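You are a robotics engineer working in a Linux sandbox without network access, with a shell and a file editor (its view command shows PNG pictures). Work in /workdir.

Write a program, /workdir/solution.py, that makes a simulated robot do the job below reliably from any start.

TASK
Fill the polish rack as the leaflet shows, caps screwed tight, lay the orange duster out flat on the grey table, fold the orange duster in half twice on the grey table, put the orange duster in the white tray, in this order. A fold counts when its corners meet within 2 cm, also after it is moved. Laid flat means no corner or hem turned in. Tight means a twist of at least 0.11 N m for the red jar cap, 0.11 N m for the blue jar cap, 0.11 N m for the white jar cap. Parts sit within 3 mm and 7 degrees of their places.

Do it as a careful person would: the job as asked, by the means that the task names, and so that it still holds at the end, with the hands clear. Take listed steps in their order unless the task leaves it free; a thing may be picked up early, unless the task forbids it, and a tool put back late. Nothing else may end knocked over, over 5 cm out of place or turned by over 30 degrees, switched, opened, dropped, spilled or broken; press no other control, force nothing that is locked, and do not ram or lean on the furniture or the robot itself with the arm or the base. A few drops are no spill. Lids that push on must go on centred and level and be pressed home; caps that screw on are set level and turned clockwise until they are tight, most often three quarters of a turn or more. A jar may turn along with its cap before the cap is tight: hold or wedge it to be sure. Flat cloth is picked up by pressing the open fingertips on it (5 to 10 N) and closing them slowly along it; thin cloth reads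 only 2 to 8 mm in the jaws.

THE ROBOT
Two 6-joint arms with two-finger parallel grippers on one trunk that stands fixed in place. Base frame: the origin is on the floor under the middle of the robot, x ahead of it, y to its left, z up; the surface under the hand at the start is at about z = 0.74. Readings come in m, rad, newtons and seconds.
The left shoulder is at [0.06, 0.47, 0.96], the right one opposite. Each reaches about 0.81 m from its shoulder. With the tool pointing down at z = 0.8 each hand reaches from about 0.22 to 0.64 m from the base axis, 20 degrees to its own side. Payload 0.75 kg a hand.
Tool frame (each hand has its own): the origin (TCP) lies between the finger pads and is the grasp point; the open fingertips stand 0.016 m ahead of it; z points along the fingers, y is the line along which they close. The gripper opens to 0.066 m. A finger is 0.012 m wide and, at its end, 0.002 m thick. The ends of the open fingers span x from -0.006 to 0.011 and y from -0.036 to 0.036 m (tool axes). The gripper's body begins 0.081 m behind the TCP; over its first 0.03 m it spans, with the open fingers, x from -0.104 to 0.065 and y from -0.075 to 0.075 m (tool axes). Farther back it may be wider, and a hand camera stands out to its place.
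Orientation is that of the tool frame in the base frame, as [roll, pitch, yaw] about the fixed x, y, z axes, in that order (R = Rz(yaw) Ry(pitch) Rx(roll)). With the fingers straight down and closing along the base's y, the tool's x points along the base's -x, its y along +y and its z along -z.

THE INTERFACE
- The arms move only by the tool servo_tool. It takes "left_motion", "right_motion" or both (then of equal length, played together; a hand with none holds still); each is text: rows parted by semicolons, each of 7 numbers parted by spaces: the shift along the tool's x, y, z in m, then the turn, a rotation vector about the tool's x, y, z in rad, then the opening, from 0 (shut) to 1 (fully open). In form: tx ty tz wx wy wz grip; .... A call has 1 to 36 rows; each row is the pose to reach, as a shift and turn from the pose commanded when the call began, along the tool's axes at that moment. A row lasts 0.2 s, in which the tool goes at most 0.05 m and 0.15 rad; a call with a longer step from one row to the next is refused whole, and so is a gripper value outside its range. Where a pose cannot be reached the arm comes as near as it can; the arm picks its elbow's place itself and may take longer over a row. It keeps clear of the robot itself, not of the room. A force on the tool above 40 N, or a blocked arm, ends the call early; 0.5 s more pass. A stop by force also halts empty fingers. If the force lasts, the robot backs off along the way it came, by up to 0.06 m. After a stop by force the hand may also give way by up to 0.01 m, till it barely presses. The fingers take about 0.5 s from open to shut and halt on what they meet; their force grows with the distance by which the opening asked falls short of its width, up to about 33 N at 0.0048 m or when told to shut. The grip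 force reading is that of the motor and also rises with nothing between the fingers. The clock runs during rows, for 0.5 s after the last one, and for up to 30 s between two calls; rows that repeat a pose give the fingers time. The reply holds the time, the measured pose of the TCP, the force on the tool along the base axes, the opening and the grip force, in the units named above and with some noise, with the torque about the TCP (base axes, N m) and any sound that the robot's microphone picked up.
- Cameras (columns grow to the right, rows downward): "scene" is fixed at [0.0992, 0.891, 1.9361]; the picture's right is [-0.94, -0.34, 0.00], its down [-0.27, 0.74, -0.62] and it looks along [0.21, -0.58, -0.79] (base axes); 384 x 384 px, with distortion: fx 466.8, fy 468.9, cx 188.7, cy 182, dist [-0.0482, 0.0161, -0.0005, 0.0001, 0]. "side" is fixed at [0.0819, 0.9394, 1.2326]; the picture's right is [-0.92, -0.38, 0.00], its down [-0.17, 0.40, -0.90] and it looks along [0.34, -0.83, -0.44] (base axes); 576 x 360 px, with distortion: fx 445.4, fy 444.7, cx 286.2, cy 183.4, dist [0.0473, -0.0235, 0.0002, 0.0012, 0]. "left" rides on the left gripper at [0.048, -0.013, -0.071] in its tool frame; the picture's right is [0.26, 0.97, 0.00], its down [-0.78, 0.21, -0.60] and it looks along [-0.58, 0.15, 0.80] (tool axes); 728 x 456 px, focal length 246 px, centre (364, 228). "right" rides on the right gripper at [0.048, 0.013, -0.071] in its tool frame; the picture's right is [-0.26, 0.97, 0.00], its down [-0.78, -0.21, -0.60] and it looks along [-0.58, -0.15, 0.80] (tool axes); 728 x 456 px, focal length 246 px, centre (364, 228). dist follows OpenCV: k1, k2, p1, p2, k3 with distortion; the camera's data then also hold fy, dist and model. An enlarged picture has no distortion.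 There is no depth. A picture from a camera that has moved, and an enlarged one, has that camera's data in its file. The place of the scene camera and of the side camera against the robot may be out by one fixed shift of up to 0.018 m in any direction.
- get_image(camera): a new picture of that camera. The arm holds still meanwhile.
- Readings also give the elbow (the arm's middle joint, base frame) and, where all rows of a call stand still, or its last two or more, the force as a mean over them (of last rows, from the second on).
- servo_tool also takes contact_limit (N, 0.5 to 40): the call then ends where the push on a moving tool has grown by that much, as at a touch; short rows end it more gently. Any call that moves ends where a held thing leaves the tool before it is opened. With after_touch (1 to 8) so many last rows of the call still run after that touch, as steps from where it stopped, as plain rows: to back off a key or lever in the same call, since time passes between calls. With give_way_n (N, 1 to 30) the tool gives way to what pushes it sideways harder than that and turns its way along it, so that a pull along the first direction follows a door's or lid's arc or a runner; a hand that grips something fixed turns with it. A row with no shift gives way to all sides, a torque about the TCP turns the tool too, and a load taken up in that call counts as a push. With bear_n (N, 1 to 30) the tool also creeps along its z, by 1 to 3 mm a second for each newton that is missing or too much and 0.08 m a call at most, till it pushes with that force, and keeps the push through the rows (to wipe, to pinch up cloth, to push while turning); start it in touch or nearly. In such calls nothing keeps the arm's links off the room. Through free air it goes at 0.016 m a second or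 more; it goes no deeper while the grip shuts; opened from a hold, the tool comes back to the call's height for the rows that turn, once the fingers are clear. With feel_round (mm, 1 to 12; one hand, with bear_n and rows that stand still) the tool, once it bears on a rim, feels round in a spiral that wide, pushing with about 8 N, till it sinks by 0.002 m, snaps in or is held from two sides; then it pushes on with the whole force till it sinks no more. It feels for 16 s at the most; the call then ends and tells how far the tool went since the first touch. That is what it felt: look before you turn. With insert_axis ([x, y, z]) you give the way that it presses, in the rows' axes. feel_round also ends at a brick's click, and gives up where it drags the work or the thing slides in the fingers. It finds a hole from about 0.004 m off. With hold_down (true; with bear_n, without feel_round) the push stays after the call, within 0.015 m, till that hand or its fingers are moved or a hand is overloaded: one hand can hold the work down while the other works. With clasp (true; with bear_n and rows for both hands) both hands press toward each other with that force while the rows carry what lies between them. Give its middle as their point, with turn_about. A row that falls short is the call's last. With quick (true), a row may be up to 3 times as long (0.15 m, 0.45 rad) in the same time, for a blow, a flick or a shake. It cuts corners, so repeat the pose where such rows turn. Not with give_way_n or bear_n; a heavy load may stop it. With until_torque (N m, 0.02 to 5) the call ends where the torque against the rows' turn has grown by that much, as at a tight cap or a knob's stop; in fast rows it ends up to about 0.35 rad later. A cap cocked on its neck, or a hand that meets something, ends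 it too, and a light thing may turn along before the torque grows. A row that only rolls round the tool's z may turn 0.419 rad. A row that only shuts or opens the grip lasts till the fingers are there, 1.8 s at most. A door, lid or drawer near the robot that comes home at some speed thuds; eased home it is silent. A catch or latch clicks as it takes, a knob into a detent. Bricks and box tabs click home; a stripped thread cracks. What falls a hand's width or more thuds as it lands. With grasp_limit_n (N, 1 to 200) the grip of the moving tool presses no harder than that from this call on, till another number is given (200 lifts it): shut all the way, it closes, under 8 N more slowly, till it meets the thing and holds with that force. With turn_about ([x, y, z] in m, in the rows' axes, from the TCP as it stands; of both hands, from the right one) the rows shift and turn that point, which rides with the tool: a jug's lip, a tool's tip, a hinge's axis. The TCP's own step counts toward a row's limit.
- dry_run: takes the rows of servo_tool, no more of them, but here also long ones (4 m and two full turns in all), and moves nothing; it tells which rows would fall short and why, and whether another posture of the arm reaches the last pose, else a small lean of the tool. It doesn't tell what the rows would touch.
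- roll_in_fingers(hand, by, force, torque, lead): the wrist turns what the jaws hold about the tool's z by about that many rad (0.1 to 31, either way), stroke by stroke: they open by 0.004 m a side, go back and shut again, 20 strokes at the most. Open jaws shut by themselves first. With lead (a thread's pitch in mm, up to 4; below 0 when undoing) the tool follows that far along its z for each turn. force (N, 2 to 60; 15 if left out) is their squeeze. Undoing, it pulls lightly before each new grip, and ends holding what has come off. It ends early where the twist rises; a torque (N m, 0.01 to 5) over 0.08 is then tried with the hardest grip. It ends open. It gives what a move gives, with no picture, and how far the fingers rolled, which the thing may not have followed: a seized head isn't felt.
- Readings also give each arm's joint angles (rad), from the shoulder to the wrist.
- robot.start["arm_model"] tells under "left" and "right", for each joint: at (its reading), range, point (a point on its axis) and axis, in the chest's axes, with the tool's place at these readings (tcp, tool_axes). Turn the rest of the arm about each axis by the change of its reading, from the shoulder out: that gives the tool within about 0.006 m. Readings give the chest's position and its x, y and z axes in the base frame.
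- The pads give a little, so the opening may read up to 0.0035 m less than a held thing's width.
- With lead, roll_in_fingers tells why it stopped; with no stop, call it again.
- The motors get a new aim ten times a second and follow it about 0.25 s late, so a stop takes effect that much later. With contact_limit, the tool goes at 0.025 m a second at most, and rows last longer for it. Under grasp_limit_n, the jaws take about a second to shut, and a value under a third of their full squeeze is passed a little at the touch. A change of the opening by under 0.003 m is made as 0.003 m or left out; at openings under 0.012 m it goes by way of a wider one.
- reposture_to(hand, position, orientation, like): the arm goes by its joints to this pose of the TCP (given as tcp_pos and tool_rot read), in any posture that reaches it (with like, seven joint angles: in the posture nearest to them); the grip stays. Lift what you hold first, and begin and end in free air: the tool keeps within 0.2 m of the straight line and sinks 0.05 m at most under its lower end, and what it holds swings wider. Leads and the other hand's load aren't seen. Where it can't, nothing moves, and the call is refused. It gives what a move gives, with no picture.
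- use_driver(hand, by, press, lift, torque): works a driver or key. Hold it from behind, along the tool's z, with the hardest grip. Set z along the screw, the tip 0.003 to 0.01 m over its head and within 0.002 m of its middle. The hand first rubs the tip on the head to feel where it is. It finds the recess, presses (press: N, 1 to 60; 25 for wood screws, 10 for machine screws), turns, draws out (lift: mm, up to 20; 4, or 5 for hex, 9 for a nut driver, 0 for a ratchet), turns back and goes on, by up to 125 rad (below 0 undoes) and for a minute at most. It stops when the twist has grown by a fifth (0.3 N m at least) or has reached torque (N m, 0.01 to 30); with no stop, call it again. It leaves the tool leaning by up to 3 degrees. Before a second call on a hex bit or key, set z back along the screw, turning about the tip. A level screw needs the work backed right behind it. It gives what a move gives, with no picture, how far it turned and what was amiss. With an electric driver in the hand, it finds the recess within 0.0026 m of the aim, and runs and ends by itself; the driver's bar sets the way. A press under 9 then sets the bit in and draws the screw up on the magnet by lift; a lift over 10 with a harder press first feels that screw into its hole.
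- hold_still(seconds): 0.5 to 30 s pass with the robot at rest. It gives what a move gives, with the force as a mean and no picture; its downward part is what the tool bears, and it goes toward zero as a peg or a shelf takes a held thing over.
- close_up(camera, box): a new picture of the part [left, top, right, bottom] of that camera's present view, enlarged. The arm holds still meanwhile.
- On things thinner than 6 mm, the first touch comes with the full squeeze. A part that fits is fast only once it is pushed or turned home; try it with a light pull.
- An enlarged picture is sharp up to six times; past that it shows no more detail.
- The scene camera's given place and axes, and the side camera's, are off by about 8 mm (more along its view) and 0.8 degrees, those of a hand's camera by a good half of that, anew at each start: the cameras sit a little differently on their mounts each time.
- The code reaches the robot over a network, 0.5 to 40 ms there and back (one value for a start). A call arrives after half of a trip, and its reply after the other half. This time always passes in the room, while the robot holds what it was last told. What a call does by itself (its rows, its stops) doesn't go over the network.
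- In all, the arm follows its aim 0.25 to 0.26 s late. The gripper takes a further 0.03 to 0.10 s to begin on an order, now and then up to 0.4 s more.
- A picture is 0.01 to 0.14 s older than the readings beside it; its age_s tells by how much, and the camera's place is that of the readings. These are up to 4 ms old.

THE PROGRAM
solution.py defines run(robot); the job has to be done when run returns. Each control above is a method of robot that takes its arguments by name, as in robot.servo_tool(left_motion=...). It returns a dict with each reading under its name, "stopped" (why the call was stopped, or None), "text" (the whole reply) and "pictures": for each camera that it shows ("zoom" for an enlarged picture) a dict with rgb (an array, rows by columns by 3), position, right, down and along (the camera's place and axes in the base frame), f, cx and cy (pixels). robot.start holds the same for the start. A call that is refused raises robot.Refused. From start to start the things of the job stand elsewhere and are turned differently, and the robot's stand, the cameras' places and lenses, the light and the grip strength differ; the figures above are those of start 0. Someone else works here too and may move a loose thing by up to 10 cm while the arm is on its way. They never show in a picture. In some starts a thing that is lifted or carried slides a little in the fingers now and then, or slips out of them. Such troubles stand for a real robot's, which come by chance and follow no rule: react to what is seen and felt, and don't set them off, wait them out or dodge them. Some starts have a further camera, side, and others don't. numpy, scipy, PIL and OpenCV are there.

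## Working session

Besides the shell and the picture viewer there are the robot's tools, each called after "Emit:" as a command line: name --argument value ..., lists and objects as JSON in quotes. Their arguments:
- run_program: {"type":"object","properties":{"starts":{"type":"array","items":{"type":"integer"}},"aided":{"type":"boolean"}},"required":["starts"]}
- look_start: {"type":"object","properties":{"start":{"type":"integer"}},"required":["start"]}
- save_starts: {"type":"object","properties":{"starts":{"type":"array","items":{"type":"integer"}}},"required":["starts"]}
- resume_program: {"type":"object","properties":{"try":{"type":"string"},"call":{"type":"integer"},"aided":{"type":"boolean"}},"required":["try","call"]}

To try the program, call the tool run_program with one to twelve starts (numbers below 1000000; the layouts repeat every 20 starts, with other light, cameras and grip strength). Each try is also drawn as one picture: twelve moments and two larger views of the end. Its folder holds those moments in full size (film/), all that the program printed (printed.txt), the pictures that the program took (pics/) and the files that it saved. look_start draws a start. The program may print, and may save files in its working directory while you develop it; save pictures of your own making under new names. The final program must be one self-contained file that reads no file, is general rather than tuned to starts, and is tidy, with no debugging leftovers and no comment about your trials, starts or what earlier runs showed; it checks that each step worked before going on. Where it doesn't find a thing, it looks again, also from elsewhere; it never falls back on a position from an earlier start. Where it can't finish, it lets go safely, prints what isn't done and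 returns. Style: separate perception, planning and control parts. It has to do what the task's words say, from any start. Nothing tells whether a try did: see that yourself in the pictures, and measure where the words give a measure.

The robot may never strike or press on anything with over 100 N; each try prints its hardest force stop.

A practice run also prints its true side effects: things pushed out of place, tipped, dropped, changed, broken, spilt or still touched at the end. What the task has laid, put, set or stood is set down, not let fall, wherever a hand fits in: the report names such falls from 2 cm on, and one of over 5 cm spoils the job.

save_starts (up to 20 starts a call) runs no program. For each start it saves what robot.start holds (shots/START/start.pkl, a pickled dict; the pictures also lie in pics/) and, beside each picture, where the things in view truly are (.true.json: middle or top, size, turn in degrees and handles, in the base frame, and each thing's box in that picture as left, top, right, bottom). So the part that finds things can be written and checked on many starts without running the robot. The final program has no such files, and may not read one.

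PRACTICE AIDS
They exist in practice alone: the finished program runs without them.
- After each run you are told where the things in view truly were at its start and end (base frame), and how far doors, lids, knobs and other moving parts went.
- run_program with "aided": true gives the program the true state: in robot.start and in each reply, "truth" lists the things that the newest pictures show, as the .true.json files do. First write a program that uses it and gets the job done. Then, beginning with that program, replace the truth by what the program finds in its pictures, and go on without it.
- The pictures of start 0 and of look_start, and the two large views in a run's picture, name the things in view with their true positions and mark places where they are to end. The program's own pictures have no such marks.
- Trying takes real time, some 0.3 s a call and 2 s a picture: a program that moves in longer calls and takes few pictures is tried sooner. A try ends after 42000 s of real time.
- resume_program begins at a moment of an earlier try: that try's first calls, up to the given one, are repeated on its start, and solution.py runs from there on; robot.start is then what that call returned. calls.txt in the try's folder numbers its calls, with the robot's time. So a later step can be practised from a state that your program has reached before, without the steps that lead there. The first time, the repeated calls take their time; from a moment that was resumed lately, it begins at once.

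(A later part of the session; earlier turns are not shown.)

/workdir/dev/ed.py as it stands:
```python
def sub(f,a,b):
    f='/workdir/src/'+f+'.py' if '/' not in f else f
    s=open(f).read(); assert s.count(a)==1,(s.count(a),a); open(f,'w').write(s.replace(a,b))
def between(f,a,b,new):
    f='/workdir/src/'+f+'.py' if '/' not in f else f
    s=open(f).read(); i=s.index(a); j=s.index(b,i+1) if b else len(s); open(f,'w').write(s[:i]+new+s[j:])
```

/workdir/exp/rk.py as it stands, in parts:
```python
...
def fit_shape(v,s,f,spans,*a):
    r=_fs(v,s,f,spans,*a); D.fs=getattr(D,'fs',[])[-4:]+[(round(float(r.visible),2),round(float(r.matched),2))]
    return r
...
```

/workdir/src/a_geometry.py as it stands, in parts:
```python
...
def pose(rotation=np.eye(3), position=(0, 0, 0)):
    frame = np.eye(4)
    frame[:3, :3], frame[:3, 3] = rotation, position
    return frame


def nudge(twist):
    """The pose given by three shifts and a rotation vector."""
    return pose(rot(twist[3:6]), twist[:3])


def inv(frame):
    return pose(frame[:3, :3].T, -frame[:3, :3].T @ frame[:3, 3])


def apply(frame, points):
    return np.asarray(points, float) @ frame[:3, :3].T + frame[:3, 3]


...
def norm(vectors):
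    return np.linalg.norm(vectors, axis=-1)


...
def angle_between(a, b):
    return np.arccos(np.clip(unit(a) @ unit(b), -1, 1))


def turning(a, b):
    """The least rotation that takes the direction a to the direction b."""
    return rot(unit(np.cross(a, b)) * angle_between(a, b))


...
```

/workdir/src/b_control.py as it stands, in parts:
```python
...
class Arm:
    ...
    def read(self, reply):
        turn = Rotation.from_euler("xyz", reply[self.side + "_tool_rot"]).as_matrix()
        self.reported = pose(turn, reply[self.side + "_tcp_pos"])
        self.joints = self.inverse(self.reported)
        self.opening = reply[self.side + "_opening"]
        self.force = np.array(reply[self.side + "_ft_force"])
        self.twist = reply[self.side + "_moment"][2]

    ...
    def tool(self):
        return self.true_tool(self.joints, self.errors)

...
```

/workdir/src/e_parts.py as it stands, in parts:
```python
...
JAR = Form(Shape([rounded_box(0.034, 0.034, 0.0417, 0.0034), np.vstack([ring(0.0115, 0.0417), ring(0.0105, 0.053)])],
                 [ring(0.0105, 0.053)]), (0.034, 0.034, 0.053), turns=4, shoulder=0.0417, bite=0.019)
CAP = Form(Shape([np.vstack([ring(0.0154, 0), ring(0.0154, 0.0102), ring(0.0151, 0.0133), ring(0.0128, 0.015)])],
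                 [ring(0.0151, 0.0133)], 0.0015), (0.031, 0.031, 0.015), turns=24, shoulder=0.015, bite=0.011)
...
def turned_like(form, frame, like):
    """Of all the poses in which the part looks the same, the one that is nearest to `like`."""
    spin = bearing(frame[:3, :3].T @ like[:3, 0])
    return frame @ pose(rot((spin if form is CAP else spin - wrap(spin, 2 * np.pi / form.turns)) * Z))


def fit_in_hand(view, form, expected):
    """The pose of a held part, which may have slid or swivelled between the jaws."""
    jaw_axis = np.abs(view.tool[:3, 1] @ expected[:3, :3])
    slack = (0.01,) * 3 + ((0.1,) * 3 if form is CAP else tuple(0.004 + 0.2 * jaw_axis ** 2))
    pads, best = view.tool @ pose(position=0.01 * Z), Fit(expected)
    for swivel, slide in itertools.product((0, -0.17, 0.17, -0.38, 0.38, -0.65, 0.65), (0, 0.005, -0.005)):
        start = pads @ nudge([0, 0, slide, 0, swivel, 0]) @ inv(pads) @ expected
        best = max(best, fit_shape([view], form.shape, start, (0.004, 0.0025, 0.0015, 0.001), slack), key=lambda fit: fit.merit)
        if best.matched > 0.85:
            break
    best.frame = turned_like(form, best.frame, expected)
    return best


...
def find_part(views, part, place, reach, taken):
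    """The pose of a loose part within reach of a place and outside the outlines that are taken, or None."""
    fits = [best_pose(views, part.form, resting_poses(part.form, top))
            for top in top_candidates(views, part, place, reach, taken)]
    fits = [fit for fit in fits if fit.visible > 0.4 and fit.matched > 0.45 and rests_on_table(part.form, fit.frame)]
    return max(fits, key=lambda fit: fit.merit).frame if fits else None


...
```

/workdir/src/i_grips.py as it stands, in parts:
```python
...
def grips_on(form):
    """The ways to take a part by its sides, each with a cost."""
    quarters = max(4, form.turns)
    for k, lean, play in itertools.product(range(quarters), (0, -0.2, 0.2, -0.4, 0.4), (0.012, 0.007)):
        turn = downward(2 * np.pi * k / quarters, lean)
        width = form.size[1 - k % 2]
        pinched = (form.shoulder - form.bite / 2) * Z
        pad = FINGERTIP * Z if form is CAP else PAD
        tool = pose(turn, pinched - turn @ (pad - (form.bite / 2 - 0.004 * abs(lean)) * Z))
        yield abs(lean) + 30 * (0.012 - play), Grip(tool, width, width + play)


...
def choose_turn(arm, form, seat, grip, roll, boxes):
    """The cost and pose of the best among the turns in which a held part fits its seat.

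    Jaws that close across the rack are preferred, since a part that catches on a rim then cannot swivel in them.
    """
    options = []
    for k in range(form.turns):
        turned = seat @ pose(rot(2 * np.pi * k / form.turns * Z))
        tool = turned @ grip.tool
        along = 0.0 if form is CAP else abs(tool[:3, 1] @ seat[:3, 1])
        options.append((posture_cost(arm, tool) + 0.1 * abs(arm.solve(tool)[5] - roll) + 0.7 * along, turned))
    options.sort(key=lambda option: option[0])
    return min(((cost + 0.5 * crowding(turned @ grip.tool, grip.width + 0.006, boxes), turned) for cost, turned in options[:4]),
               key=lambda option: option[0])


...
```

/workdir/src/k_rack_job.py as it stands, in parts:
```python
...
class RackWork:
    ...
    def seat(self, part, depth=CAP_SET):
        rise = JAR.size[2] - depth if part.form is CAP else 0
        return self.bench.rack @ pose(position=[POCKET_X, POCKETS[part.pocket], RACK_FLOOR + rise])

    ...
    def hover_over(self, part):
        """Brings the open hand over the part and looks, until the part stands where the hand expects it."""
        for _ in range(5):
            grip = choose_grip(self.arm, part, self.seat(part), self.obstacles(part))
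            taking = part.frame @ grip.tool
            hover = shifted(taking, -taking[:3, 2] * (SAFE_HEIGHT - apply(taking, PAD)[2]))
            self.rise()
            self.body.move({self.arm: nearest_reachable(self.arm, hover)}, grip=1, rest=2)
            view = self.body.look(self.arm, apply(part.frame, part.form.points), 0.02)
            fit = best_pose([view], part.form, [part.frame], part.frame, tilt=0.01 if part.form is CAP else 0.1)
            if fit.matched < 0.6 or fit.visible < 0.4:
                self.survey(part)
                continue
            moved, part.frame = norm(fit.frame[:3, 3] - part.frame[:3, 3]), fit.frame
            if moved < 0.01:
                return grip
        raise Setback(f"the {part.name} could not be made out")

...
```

```bash
cd /workdir && python - <<'E'
exec(open('dev/ed.py').read())
sub('i_grips','yield abs(lean) + 30 * (0.012 - play), Grip','yield abs(lean) + 30 * (0.012 - play) + 2 * (width > 0.04), Grip')
sub('i_grips','along = 0.0 if form is CAP else abs(tool[:3, 1] @ seat[:3, 1])','along = abs(tool[:3, 1] @ seat[:3, 1]) if form is JAR else 0.0')
sub('i_grips','since a part that catches','since a jar that catches')
between('e_parts','    pads, best = view.tool','    best.frame = turned_like(form, best.frame, expected)','''    pads, fits = view.tool @ pose(position=0.01 * Z), []
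    for swivel, slide in itertools.product((0, -0.17, 0.17, -0.38, 0.38, -0.65, 0.65), (0, 0.005, -0.005)):
        start = pads @ nudge([0, 0, slide, 0, swivel, 0]) @ inv(pads) @ expected
        fits.append(fit_shape([view], form.shape, start, (0.004, 0.0025, 0.0015, 0.001), slack))
        if fits[-1].matched > 0.8:
            break
    best = max(fits, key=lambda fit: fit.matched - 8 * norm(fit.frame[:3, 3] - expected[:3, 3]))
''')
sub('k_rack_job','tilt=0.01 if part.form is CAP else 0.1)','tilt=0.01)')
sub('e_parts','''    return max(fits, key=lambda fit: fit.merit).frame if fits else None
''','''    if not fits:
        return None
    frame = max(fits, key=lambda fit: fit.merit).frame
    if angle_between(frame[:3, 2], Z) < 0.11:
        upright = turning(frame[:3, 2], Z) @ frame[:3, :3]
        return pose(upright, apply(frame, part.form.size[2] * Z) - part.form.size[2] * Z)
    return frame
''')
E
cat src/g_cloth.py exp/cl.py exp/cl2.py exp/cl3.py exp/x5.py
```

```text
# ======================================================================================
# Perception: the duster
# ======================================================================================

SIDE = 0.27
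THICKNESS = 0.004
STEP = 0.002


def orangeness(colours, white):
    """Above zero for the duster's colour, below it for everything else."""
    red, green, blue = np.moveaxis(colours / white + 0.01, -1, 0)
    return np.minimum(np.log(red / green) - 0.31, np.log(green / blue) - 0.12)


def evenly_spaced(outline):
    """A closed outline, smoothed, running anticlockwise in steps of STEP."""
    if np.cross(outline, np.roll(outline, -1, axis=0))[:, 2].sum() < 0:
        outline = outline[::-1]
    outline = np.mean([np.roll(outline, shift, axis=0) for shift in range(-2, 3)], axis=0)
    way = np.r_[0, np.cumsum(norm(np.diff(outline, axis=0)))]
    return np.column_stack([np.interp(np.arange(0, way[-1] + STEP / 2, STEP), way, values) for values in outline.T])


class Spread:
    """The duster's outline, as far as all the views agree on it."""

    def __init__(self, views, z=TABLE + THICKNESS):
        self.chart = chart = Chart((0.15, -0.7), (0.85, 0.6), z, 0.0015)
        seen = np.array([view.sees(chart.points) for view in views])
        orange = np.array([orangeness(view.colours(chart.points), view.white()) > 0 for view in views]) & seen
        mask = (orange.any(axis=0) & (orange == seen).all(axis=0)).astype(np.uint8)
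        mask = cv2.morphologyEx(cv2.morphologyEx(mask, cv2.MORPH_CLOSE, np.ones((3, 3))), cv2.MORPH_OPEN, np.ones((3, 3)))
        contours, _ = cv2.findContours(mask, cv2.RETR_EXTERNAL, cv2.CHAIN_APPROX_NONE)
        contour = max(contours, key=cv2.contourArea, default=np.zeros((1, 1, 2), np.int32))
        self.area = cv2.contourArea(contour) * chart.cell ** 2
        self.outline = evenly_spaced(chart.place(contour[:, 0]))
        self.mask = cv2.drawContours(np.zeros_like(mask), [contour], -1, 1, cv2.FILLED)
        self.centre = chart.points[self.mask > 0].mean(axis=0)
        blind = cv2.dilate((~seen.any(axis=0)).astype(np.uint8), np.ones((7, 7)))
        self.unseen = self.outline[pixels(blind, chart.cells(self.outline) + 0.5) > 0]

    def at(self, index):
        return self.outline[np.asarray(index) % len(self.outline)]

    def angles(self, reach):
        """The outline's inner angle at each of its points, measured over `reach` steps to either side."""
        ahead, behind = (np.roll(self.outline, shift, axis=0) - self.outline for shift in (-reach, reach))
        return (bearing(behind.T) - bearing(ahead.T)) % (2 * np.pi)

    def tips(self):
        """The outline's sharp points: their indices, and how much each looks like a corner of the duster."""
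        near, middle, far = (self.angles(reach) for reach in (8, 14, 20))
        sharpness = near + middle
        sharpest = np.min([np.roll(sharpness, shift) for shift in range(-10, 11)], axis=0)
        found = np.flatnonzero((sharpness == sharpest) & (middle < 2.3))
        misfit = ((near - 1.75) / 0.5) ** 2 + ((middle - 1.65) / 0.45) ** 2 + ((far - 1.6) / 0.5) ** 2
        return found, np.exp(-misfit[found] / 2)

    def inward(self, index):
        return unit(np.cross(Z, self.at(index + 5) - self.at(index - 5)))


def leaning(arm,tip,yaw,lean=0,toward=None):
    """tool pose with its fingertips at tip"""
    for l in np.arange(lean,1.25,.03):
        R=downward(yaw,l,arm.bearing_to(tip) if toward is None else toward); T=pose(R,np.array(tip)-FINGERTIP*R[:,2])
        if arm.reaches(T): return T
    raise Setback('unreachable %s %s'%(arm.side,tip))
def tip_of(T): return apply(T,[0,0,FINGERTIP])
def near_yaw(arm,p,yaw): return arm.bearing_to(p)+wrap(yaw-arm.bearing_to(p),np.pi)
def pinch_pose(arm,p,closing,dev=.8):
    best=[]
    for d in np.linspace(-dev,dev,13):
        yaw=near_yaw(arm,p,bearing(closing)-np.pi/2+d)
        try: T=leaning(arm,p,yaw,0,yaw)
        except Setback: continue
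        l=angle_between(T[:3,2],-Z)
        if l<.85: best.append((abs(d)+.8*l,T))
    if not best: raise Setback('no pinch')
    return min(best,key=lambda o:o[0])[1]
def yaw_of(T):
    ax=np.cross(T[:3,2],-Z); R=rot(unit(ax)*angle_between(T[:3,2],-Z))@T[:3,:3]; return bearing(-R[:,0])
def survey(body,pts,both=True):
    views=[]; pts=np.array(pts)
    for k in range(4):
        arm=body.arms[::-1][k%2]; other=body.arms[arm is body.left]
        G={arm:vantage(arm,pts)}
        if norm(other.tool[:3,3]-G[arm][:3,3])<.35: G[other]=parking(other)
        body.move(G,grip=1); views.append(body.look(arm)); sp=Spread(views)
        pts=sp.outline[::20] if k==0 or not len(sp.unseen) else np.vstack([sp.unseen[::3],sp.outline[::100]])
        if not len(sp.unseen) and k>0: break
    chart_png(views,sp); say('survey',len(views),'area %.2f'%(sp.area/SIDE**2),'unseen',len(sp.unseen),[(*mm(sp.at(i)[:2]).astype(int).tolist(),round(l,2)) for i,l in zip(*sp.tips())],'\n      truth',cloth_truth())
    return sp
def zone(x,y,a=.16,b=.14): r=rectangle(x,y,2*a,2*b,TABLE); return np.vstack([r,along_outline(r,.06)[0]])
def state(body,tag,arms): say(tag,[(a.side[0],mm(tip_of(a.tool)),mm(a.opening),a.force) for a in arms])
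def close_look(body,arms): [body.look(a,apply(a.tool,[0,0,.01]),.04) for a in arms]
def pinch(body,G,width=.04,force=7,rows=10,look=1):
    arms=list(G); g=width/FULL_OPENING
    body.move({a:shifted(G[a],.08*Z) for a in G},grip=g)
    body.move({a:shifted(G[a],.025*Z) for a in G},speed=.1)
    body.move({a:shifted(G[a],.004*Z) for a in G},speed=.05)
    body.servo({a:[[0,0,0,0,0,0,g]]*4 for a in G},bear_n=force); state(body,' borne',arms)
    if look>1: close_look(body,arms)
    r=body.servo({a:[[0,0,0,0,0,0,x] for x in [*np.linspace(g,0,rows+1)[1:],0,0]] for a in G},bear_n=force)
    if r['stopped']: body.set_grip(arms,0,4)
    state(body,' shut',arms)
    body.move({a:shifted(a.tool,.04*Z) for a in G},speed=.08); state(body,' lifted',arms)
    if look: close_look(body,arms)
def release(body,arms,away):
    body.set_grip(arms,.03); body.follow({a:[shifted(a.tool,away+.01*Z),shifted(a.tool,away+.09*Z)] for a in arms},speed=.12)
def hem_options(sp):
    idx,like=sp.tips(); n=len(sp.outline); out=[]
    for k,i in enumerate(idx):
        for s in (1,-1):
            for m in range(1,len(idx)):
                kk=(k+s*m)%len(idx); steps=(s*(idx[kk]-i))%n
                if .19<steps*STEP<.31 and norm(sp.at(i)-sp.at(idx[kk]))>.13: out.append((like[k]*like[kk]*.8**(m-1),i,s,steps,True))
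            steps=20
            while steps<130:
                P=sp.at(i+s*np.arange(steps+1)); e=unit(P[-1]-P[0])
                if np.abs(np.cross(P-P[0],e)[:,2]).max()>.008: break
                steps+=2
            if steps*STEP>.12: out.append((like[k]*steps*STEP/SIDE*.6,i,s,steps-4,False))
    return sorted(out,key=lambda o:-o[0])
def two_hand(body,pts,inwards,gap2,ymid,x0,x1,h0):
    flip=pts[0][1]<pts[1][1]; order=[1,0] if flip else [0,1]
    P={a:pts[k] for a,k in zip(body.arms,order)}
    G={a:pinch_pose(a,at_height(pts[k],TABLE+.003),inwards[k]) for a,k in zip(body.arms,order)}
    pinch(body,G,look=2)
    L,R=body.arms; span=tip_of(L.tool)-tip_of(R.tool); gap=norm(span); gap2=max(gap,gap2); turn=wrap(np.pi/2-bearing(span)); mid=(tip_of(L.tool)+tip_of(R.tool))/2
    yaws={a:yaw_of(a.tool) for a in P}; yc=ymid+(-1 if flip else 1)*(SIDE-.04-gap2)/2
    twist={a:wrap(-yaws[a]+np.pi/2-turn,np.pi)+turn for a in P}
    def at(c,s=1): return {a:leaning(a,c-a.sense*(gap+s*(gap2-gap))/2*heading(np.pi/2-(1-s)*turn),yaws[a]+s*twist[a]) for a in P}
    top=np.array([x0,yc,TABLE+h0])
    W=[at(at_height(mid+(top-mid)*s**2,mid[2]+(top[2]-mid[2])*np.sin(s*np.pi/2)),s) for s in np.linspace(0,1,6)[1:]]
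    body.follow({a:[w[a] for w in W] for a in P},speed=.15,rest=3); snap(body,'side',[x0,yc,TABLE+.15],.35); state(body,' hung',P)
    W=[at(np.array([x0+(x1-x0)*s,yc,TABLE+.02+(h0-.02)*max(0,1-s/.9)])) for s in np.linspace(0,1,11)[1:]]
    body.follow({a:[w[a] for w in W] for a in P},speed=.12); snap(body,'side',[(x0+x1)/2,yc,TABLE+.05],.25); state(body,' laid',P)
    release(body,list(P),.02*np.sign(x1-x0)*X)
def spread_step(body,sp,ymid,xn):
    C=hem_options(sp); say('options',[(round(c[0],2),mm(sp.at(c[1])[:2]),c[2],c[3]*2,c[4]) for c in C[:4]])
    _,i,s,steps,full=C[0]; I=[i+s*11,i+s*(steps-11)]
    two_hand(body,[sp.at(k)+.004*sp.inward(k) for k in I],[sp.inward(k) for k in I],.22 if full else 0,ymid,xn+.29,xn,.29 if full else .33)
def from_dish(body,ymid,xn):
    L,R=body.arms
    body.move({R:vantage(R,zone(.42,-.33,.12,.12))}); v=body.look(R); sp=Spread([v],TABLE+.035); chart_png([v],sp,(.22,-.6),(.8,0),TABLE+.035)
    far=sp.outline[np.argmax(norm(sp.outline-sp.centre))]; g=sp.centre+.4*(far-sp.centre); e=unit(far-sp.centre)
    G=pinch_pose(R,at_height(g,TABLE+.022),np.cross(e,Z))
    body.move({R:shifted(G,.09*Z)},grip=.7); body.move({R:G},speed=.06)
    body.set_grip([R],0,4); state(body,'shut',[R]); body.look(R); yaw=yaw_of(R.tool)
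    body.follow({R:[leaning(R,at_height(sp.centre,TABLE+.2),yaw),leaning(R,at_height(sp.centre,TABLE+.38),yaw)]})
    body.move({R:leaning(R,[xn,ymid,TABLE+.36],yaw)},rest=2); state(body,'up',[R]); snap(body,'side',[xn,ymid,TABLE+.2],.35)
    body.follow({R:[leaning(R,[xn+dx,ymid,TABLE+h],yaw) for dx,h in ((0,.3),(.06,.22),(.13,.14),(.2,.07),(.27,.04))]},speed=.15)
    release(body,[R],0*X)
exec(open('/workdir/exp/cl.py').read())
HAND=np.array([[[-.104,-.085,-.14],[.065,.085,-.081]],[[-.06,-.04,-.24],[.05,.04,-.14]],[[-.016,-.055,-.081],[.016,.055,-.03]],[[-.008,-.035,-.03],[.008,.035,.016]]])
HAND_PTS=np.vstack([[lo+(hi-lo)*s for s in itertools.product((0,.25,.5,.75,1),(0,.25,.5,.75,1),(0,1)) if {0,1}&set(s[:2])] for lo,hi in HAND])
def hand_gap(A,B):
    g=[]
    for a,b in ((A,B),(B,A)):
        p=apply(inv(b)@a,HAND_PTS)[:,None]
        g.append(norm(np.maximum(np.maximum(HAND[:,0]-p,p-HAND[:,1]),0)).min())
    return min(g)
def at_tip(tip,R): return pose(R,np.array(tip)-FINGERTIP*R[:,2])
def pinch_options(arm,p,closing,dev=.8,both=True):
    out=[]
    for d in np.linspace(-dev,dev,7) if dev else [0]:
        for half in (0,np.pi):
            yaw=bearing(closing)-np.pi/2+d+half
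            off=abs(wrap(yaw-arm.bearing_to(p)))
            if off>2.2: continue
            for l in np.arange(-.6,.85,.1):
                T=at_tip(p,downward(yaw,l))
                if arm.reaches(T,.1) and arm.reaches(shifted(T,.08*Z)): out.append((abs(d)**2+.5*l*l+.1*off,T))
    return sorted(out,key=lambda o:o[0])
def pair(oa,ob,gap=.025):
    for c,A,B in sorted(((a[0]+b[0],a[1],b[1]) for a in oa for b in ob),key=lambda o:o[0]):
        if hand_gap(A,B)>gap: return A,B
    raise Setback('no pair')
def describe(T): return 'yaw %.0f lean %.0f to %.0f'%(dg(yaw_of(T)),dg(angle_between(T[:3,2],-Z)),dg(bearing(T[:3,2])))
def pinch(body,G,width=.04,force=7,rows=8,look=1):
    arms=list(G); g=width/FULL_OPENING
    body.move({a:shifted(G[a],.06*Z) for a in G},grip=g)
    body.move({a:shifted(G[a],.02*Z) for a in G},speed=.1)
    body.move({a:shifted(G[a],.002*Z) for a in G},speed=.05); state(body,' down',arms)
    body.servo({a:[[0,0,0,0,0,0,g]]*4 for a in G},bear_n=force); state(body,' borne',arms)
    if look>1: close_look(body,arms)
    r=body.servo({a:[[0,0,0,0,0,0,x] for x in [*np.linspace(g,0,rows+1)[1:],0]] for a in G},bear_n=force)
    if r['stopped']: body.set_grip(arms,0,4)
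    state(body,' shut',arms)
    body.move({a:shifted(a.tool,.04*Z) for a in G},speed=.08); state(body,' lifted',arms)
    if look: close_look(body,arms)
def carry_pair(body,c,gap,yaws,span=np.pi/2):
    """poses for both hands with tips gap apart about c"""
    L,R=body.arms; O=[]
    for a in body.arms:
        p=c-a.sense*gap/2*heading(span); o=[]
        for l in np.arange(0,1.2,.08):
            for sw in (-.6,-.3,0,.3,.6):
                T=at_tip(p,downward(yaws[a],l,a.bearing_to(p)+sw))
                if a.reaches(T,.08): o.append((l*l+.1*sw*sw,T))
        O.append(sorted(o,key=lambda o:o[0])[:30])
    return dict(zip(body.arms,pair(*O,gap=.02)))
def two_hand(body,pts,inwards,gap2,ymid,x0,x1,h0):
    flip=pts[0][1]<pts[1][1]; order=[1,0] if flip else [0,1]
    G=dict(zip(body.arms,pair(*[pinch_options(a,at_height(pts[k],TABLE+.003),inwards[k]) for a,k in zip(body.arms,order)])))
    say('pinch',[describe(T) for T in G.values()],mm(hand_gap(*G.values())))
    pinch(body,G,look=2); P=body.arms
    L,R=body.arms; span=tip_of(L.tool)-tip_of(R.tool); gap=norm(span); gap2=max(gap,gap2); turn=wrap(np.pi/2-bearing(span)); mid=(tip_of(L.tool)+tip_of(R.tool))/2
    yaws={a:yaw_of(a.tool) for a in P}; yc=ymid+(-1 if flip else 1)*(SIDE-.04-gap2)/2
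    def at(c,s=1): return carry_pair(body,c,gap+min(1,3*s)*(gap2-gap),{a:yaws[a]+s*turn for a in P},np.pi/2-(1-s)*turn)
    top=np.array([x0,yc,TABLE+h0])
    W=[at(at_height(mid+(top-mid)*s**2,mid[2]+(top[2]-mid[2])*np.sin(s*np.pi/2)),s) for s in np.linspace(0,1,6)[1:]]
    say([[describe(T) for T in w.values()] for w in W])
    body.follow({a:[w[a] for w in W] for a in P},speed=.15,rest=3); snap(body,'side',[x0,yc,TABLE+.15],.35); state(body,' hung',P)
    W=[at(np.array([x0+(x1-x0)*s,yc,TABLE+.02+(h0-.02)*max(0,1-s/.9)])) for s in np.linspace(0,1,11)[1:]]
    body.follow({a:[w[a] for w in W] for a in P},speed=.12); snap(body,'side',[(x0+x1)/2,yc,TABLE+.05],.25); state(body,' laid',P)
    release(body,list(P),.02*np.sign(x1-x0)*X)
exec(open('/workdir/exp/cl2.py').read())
LEANS=np.array(sorted([(a,b,0) for a in np.arange(-15,16)*.08 for b in np.arange(-15,16)*.08],key=lambda v:np.hypot(*v[:2])))
def stance(arm,tip,yaw,lean=np.zeros(3)):
    for l in LEANS+lean:
        T=at_tip(tip,downward(yaw,norm(l),bearing(l)))
        if norm(l)<1.2 and arm.reaches(T,.08) and arm.solve(T)[4]>.35: return T
    raise Setback('unreachable %s %s'%(arm.side,mm(tip)))
def corners_of(sp):
    idx,like=sp.tips(); P=sp.at(idx[np.argsort(-like)[:4]]); c=P.mean(0)
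    return [P[np.argmax((P-c)@d)] for d in ([1,1,0],[1,-1,0],[-1,1,0],[-1,-1,0])]
def refine(body,arm,p,z=TABLE+THICKNESS,tol=.025):
    v=body.look(arm,[p],.06); sp=Spread([v],z); idx,like=sp.tips()
    ok=[(norm((sp.at(i)-p)[:2]),i) for i,l in zip(idx,like) if l>.3 and (not len(sp.unseen) or norm(sp.unseen-sp.at(i)).min()>.008)]
    if not ok or min(ok)[0]>tol: say('  no corner',arm.side); return p
    q=sp.at(min(ok)[1]); say('  corner',arm.side,mm(q-p)); return q
def pinch2(body,G,width=.044,depth=.006,look=1):
    arms=list(G); g=width/FULL_OPENING
    G={a:shifted(T,(TABLE-min(apply(T,[0,s*width/2,FINGERTIP])[2] for s in (-1,1)))*Z) for a,T in G.items()}
    body.move({a:shifted(G[a],.03*Z) for a in G},speed=.1,grip=g)
    body.move({a:shifted(G[a],.012*Z) for a in G},speed=.08)
    body.move({a:shifted(G[a],-depth*Z) for a in G},speed=.05,rest=1,pressing=True); state(body,' down',arms)
    if look>1: close_look(body,arms)
    ws=[*np.arange(width-.008,.012,-.008),0,0]
    r=body.servo({a:[[0,0,0,0,0,0,w/FULL_OPENING] for k,w in enumerate(ws)] for a in G})
    if r['stopped']: body.set_grip(arms,0,2)
    state(body,' shut',arms)

def fold1(body,sp,side=0,inset=.012,short=.018,H=.085,endlean=.4):
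    L,R=body.arms; fl,fr,nl,nr=corners_of(sp); c=(fl+fr+nl+nr)/4
    src={L:fl,R:fr}; dst={L:nl,R:nr}
    def plan(): return dict(zip(body.arms,pair(*[pinch_options(a,at_height(src[a]+inset*unit(c-src[a]),TABLE+.002),unit(c-src[a]),.3) for a in body.arms])))
    G=plan(); body.move({a:shifted(G[a],.06*Z) for a in G},grip=1)
    for a in G:
        q=refine(body,a,src[a]); G[a]=shifted(G[a],(q-src[a])*[1,1,0]); src[a]=q
    say('pinch',[describe(T) for T in G.values()]); pinch2(body,G,look=1)
    u=unit(nl+nr-fl-fr); P0={a:(tip_of(a.tool),yaw_of(a.tool)) for a in G}
    def way(a,ss):
        p0,y0=P0[a]; y1=y0+2*wrap(bearing(u)+np.pi/2-y0,np.pi); p1=at_height(dst[a]-short*u+side*np.cross(u,Z)+.008*unit(sum(dst.values())-2*dst[a]),TABLE+.014)
        return [stance(a,p0+(p1-p0)*s+H*np.sin(np.pi*s**.75)*Z,y0+(y1-y0)*min(1,s/.8),endlean*s*unit(c-dst[a])) for s in ss]
    body.follow({a:way(a,[.05,.15,.3,.45,.6,.7]) for a in G},speed=.12); snap(body,'side',c+.05*Z,.25); state(body,' mid',G)
    for a in G: dst[a]=refine(body,a,dst[a]-.015*u,tol=.04)
    u=unit(np.cross(Z,dst[L]-dst[R]))
    body.follow({a:way(a,[.8,.9]) for a in G},speed=.1)
    body.follow({a:way(a,[1]) for a in G},speed=.06); snap(body,'side',c+.05*Z,.25); state(body,' laid',G); say(mm(dst[L]),mm(dst[R]))
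    say([describe(a.tool) for a in G]); body.set_grip(list(G),.02,1)
    body.follow({a:[shifted(a.tool,.02*unit(dst[a]-c)+.015*Z),shifted(a.tool,.03*unit(dst[a]-c)+.08*Z)] for a in G},speed=.12); snap(body,'side',c+.02*Z,.2)
def box_of(sp):
    (x,y),(w,h),a=cv2.minAreaRect(sp.outline[:,:2].astype(np.float32)); a=np.radians(a)
    if w>h: w,h,a=h,w,a+np.pi/2
    a=wrap(a,np.pi); return np.array([x,y,TABLE]),heading(a),heading(a+np.pi/2),w,h

def edge_at(body,arm,p,u):
    sp=Spread([body.look(arm,[p],.06)],TABLE+.006); P=sp.outline; P=P[np.abs(np.cross(P-p,u)[:,2])<.006]; return P[np.argmin(norm(P-p))]
def withdraw(body,arms,aways):
    W={}
    for a,d in zip(arms,aways):
        p=tip_of(a.tool); l=unit(a.tool[:3,2]*[1,1,0])*angle_between(a.tool[:3,2],-Z)
        W[a]=[stance(a,p+.02*d+.015*Z,yaw_of(a.tool),l),stance(a,p+.03*d+.08*Z,yaw_of(a.tool),l)]
    body.follow(W,speed=.12)
def fold2(body,sp,arm,along=.045,short=.034,H=.1,endz=.02):
    fl,fr,nl,nr=corners_of(sp); c=(fl+fr+nl+nr)/4
    (sn,sf),(dn,df)=((nr,fr),(nl,fl)) if arm is body.right else ((nl,fl),(nr,fr))
    u=unit(dn-sn); e=unit(np.cross(u,Z)); e*=np.sign(e@(sf-sn)); other=body.arms[arm is body.left]
    if along: src,d,inner,width,tilt=sn+along*unit(sf-sn),u,.025,.036,.28
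    else: src,d,inner,width,tilt=sn,unit(u+e),.032,.044,.1
    y0=near_yaw(arm,src,bearing(d)-np.pi/2)
    if not along: y0=arm.bearing_to(dn)+wrap(bearing(u)-np.pi/2-arm.bearing_to(dn),np.pi); y0+=wrap(bearing(d)-bearing(u))
    G=stance(arm,at_height(src+(inner-width/2)*d,TABLE+.004),y0,tilt*d); say(describe(G))
    body.move({other:parking(other),arm:shifted(G,.06*Z)},grip=1)
    q=edge_at(body,arm,src,d) if along else refine(body,arm,src); G=shifted(G,(q-src)*[1,1,0])
    pinch2(body,{arm:G},width=width,depth=.004); p0=tip_of(arm.tool)
    def way(ss):
        e1=unit(df-dn); u1=np.cross(e1,Z); u1*=np.sign(u1@u); y1=y0+2*wrap(bearing(u)-np.pi/2-y0,np.pi)+wrap(bearing(u1)-bearing(u))
        p1=at_height(dn+(along or .008)*e1-short*u1,TABLE+endz)
        return {arm:[stance(arm,p0+(p1-p0)*s+H*(2*np.sqrt(s*(1-s)) if s>.5 else np.sin(np.pi*s))*Z,y0+(y1-y0)*min(1,s/.8),tilt*d*(1-s)-.3*s*u) for s in ss]}
    body.follow(way([.05,.15]),speed=.1); close_look(body,[arm]); state(body,' lifted',[arm])
    body.follow(way([.3,.45,.6]),speed=.12); snap(body,'side',c+.05*Z,.2)
    v=body.look(arm,[dn,df],.04); s2=Spread([v],TABLE+.007); e0=unit(df-dn); P=s2.outline; t=(P-dn)@e0; off=(P-dn)@u
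    ok=(t>.02)&(t<norm(df-dn)-.025)&(np.abs(off)<.03)
    if len(s2.unseen): ok&=norm(P[:,None]-s2.unseen).min(1)>.004
    k=np.polyfit(t[ok],off[ok],1); say('edge',ok.sum(),mm(k[1]),dg(k[0])); w=norm(df-dn); dn=dn+k[1]*u; df=df+(k[1]+k[0]*w)*u
    body.follow(way([.7,.8,.9,.96]),speed=.1); body.look(arm,[dn,df],.03); body.follow(way([1]),speed=.06); snap(body,'side',c+.05*Z,.2); state(body,' laid',[arm]); say(describe(arm.tool),mm(dn),mm(df))
    body.set_grip([arm],.025,1); withdraw(body,[arm],[u]); snap(body,'side',c+.02*Z,.2)

def to_tray(body,sp,tray,tyaw,tilt=.55,width=.06,inset=.016):
    L,arm=body.arms; fl,fr,nl,nr=corners_of(sp); c=(fl+fr+nl+nr)/4; p=(nr+fr)/2; u=unit(np.cross(Z,fr-nr))
    y0=near_yaw(arm,p,bearing(u)-np.pi/2); G=stance(arm,at_height(p+inset*u,TABLE+.02),y0,tilt*u); say(describe(G))
    body.move({L:parking(L),arm:shifted(G,.07*Z)},grip=1); body.look(arm,[p],.08)
    pinch2(body,{arm:G},width=width,depth=.001,look=2); p0=tip_of(arm.tool); snap(body,'side',c+.02*Z,.2)
    body.follow({arm:[stance(arm,p0+.03*Z+.005*u,y0,tilt*u),stance(arm,p0+.09*Z+.03*u,y0,.3*u),stance(arm,p0+.17*Z+.06*u,y0,.1*u)]},speed=.1); state(body,' lifted',[arm]); snap(body,'side',c+.08*Z,.2)
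    v=heading(tyaw); y1=y0+wrap(tyaw-bearing(u))
    def at(d,h,l): return stance(arm,at_height(tray+d*v,TABLE+h),y1,l*v)
    body.move({arm:at(.04,.2,.1)},speed=.15,rest=2); snap(body,'scene',tray+.08*Z,.25)
    body.follow({arm:[at(.04,.135,.1),at(.015,.11,.2),at(-.02,.07,.3),at(-.05,.04,.35),at(-.06,.028,.35)]},speed=.08); state(body,' laid',[arm]); say(describe(arm.tool)); body.look(arm,[tray],.1); snap(body,'side',tray,.2)
    body.set_grip([arm],.035,1); p=tip_of(arm.tool)
    body.follow({arm:[stance(arm,p-.012*v+.03*Z,y1,.3*v),stance(arm,p-.02*v+.12*Z,y1,.3*v)]},speed=.1); body.set_grip([arm],1,1); body.look(arm,[tray],.1); say(cloth_truth()); snap(body,'side',tray,.2)
def offsets(dirn):
    C=np.array(D.truth['orange duster']['own_corners']); C=C[np.argsort(C[:,2])]; a=heading(dirn); 
    C0=np.array(D.truth['orange duster']['own_corners']); d=C0-C0[0]
    say('OFFSETS along',mm(d@a),'across',mm(d@np.cross(a,Z)),'z',mm(d[:,2]),'spread',mm(norm((C0[:,None]-C0)[...,:2]).max()))
exec(open('/workdir/exp/cl3.py').read())
def offsets(dirn):
    C=np.array(D.truth['orange duster']['own_corners']); C=C[np.argsort(C[:,2])]; a=heading(dirn); 
    C0=np.array(D.truth['orange duster']['own_corners']); d=C0-C0[0]
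    say('OFFSETS along',mm(d@a),'across',mm(d@np.cross(a,Z)),'z',mm(d[:,2]),'spread',mm(norm((C0[:,None]-C0)[...,:2]).max()))
def carry(body,sp,kind):
    L,arm=body.arms; fl,fr,nl,nr=corners_of(sp); c=(fl+fr+nl+nr)/4; us=unit(np.cross(Z,fr-nr)); offsets(bearing(us))
    if kind=='A': p,u,tilt,width,inset=nr+.22*(fr-nr),us,.55,.06,.016
    if kind=='B': p,u,tilt,width,inset=nr+.5*(nl-nr),unit(fr-nr),.45,.046,.012
    if kind=='C': p,u,tilt,width,inset=nr+.75*(nl-nr),unit(fr-nr),.45,.046,.012
    if kind in 'DE': p,u,tilt,width,inset=nr+.45*(fr-nr),us,.6,.064,.022
    y0=near_yaw(arm,p,bearing(u)-np.pi/2); G=stance(arm,at_height(p+inset*u,TABLE+.02),y0,tilt*u); say(describe(G))
    body.move({L:parking(L),arm:shifted(G,.07*Z)},grip=1)
    q=edge_at(body,arm,p,u); say(mm(q-p))
    T=shifted(G,(TABLE-min(apply(G,[0,s*width/2,FINGERTIP])[2] for s in (-1,1)))*Z)
    body.move({arm:shifted(T,.03*Z-.005*u)},grip=width/FULL_OPENING); body.move({arm:shifted(T,.001*Z)},speed=.04,rest=1); state(body,' down',[arm]); close_look(body,[arm])
    end=.017 if kind=='D' else .0; ws=[.052,.04,.028,.017]
    for w in ws: body.move({arm:shifted(T,-(width-w)/2*np.sin(tilt)*Z*.8+(width-w)*.25*u)},grip=w/FULL_OPENING,speed=.04,rest=1)
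    if not end: body.set_grip([arm],0,1)
    state(body,' shut',[arm]); say(D.reply['right_grasp_force']); close_look(body,[arm]); p0=tip_of(arm.tool)
    body.follow({arm:[stance(arm,p0+.03*Z+.005*u,y0,tilt*u),stance(arm,p0+.09*Z+.03*u,y0,.3*u),stance(arm,p0+.17*Z+.06*u,y0,.1*u)]},speed=.1); state(body,' lifted',[arm]); snap(body,'side',c+.08*Z,.2)
    tray=np.array([.708,-.382,TABLE]); tyaw=np.radians(19); v=heading(tyaw); y1=y0+wrap(tyaw-bearing(u)); tray=tray+np.cross(Z,v)*((p-c)@np.cross(Z,u))
    def at(d,h,l): return stance(arm,at_height(tray+d*v,TABLE+h),y1,l*v)
    body.move({arm:at(.04,.2,.1)},speed=.15,rest=2)
    body.follow({arm:[at(.04,.135,.1),at(.015,.11,.2),at(-.02,.07,.3),at(-.05,.04,.35),at(-.06,.028,.35)]},speed=.08); state(body,' laid',[arm]); snap(body,'side',tray,.2)
    body.set_grip([arm],.035,1); p=tip_of(arm.tool)
    body.follow({arm:[stance(arm,p-.012*v+.03*Z,y1,.3*v),stance(arm,p-.02*v+.12*Z,y1,.3*v)]},speed=.1); body.set_grip([arm],1,1); snap(body,'side',tray,.2); offsets(bearing(us)+wrap(tyaw-bearing(u)))
def run(robot):
    b=restore(robot,'024_start7','f2'); carry(b.body,b.sp,KIND)
```

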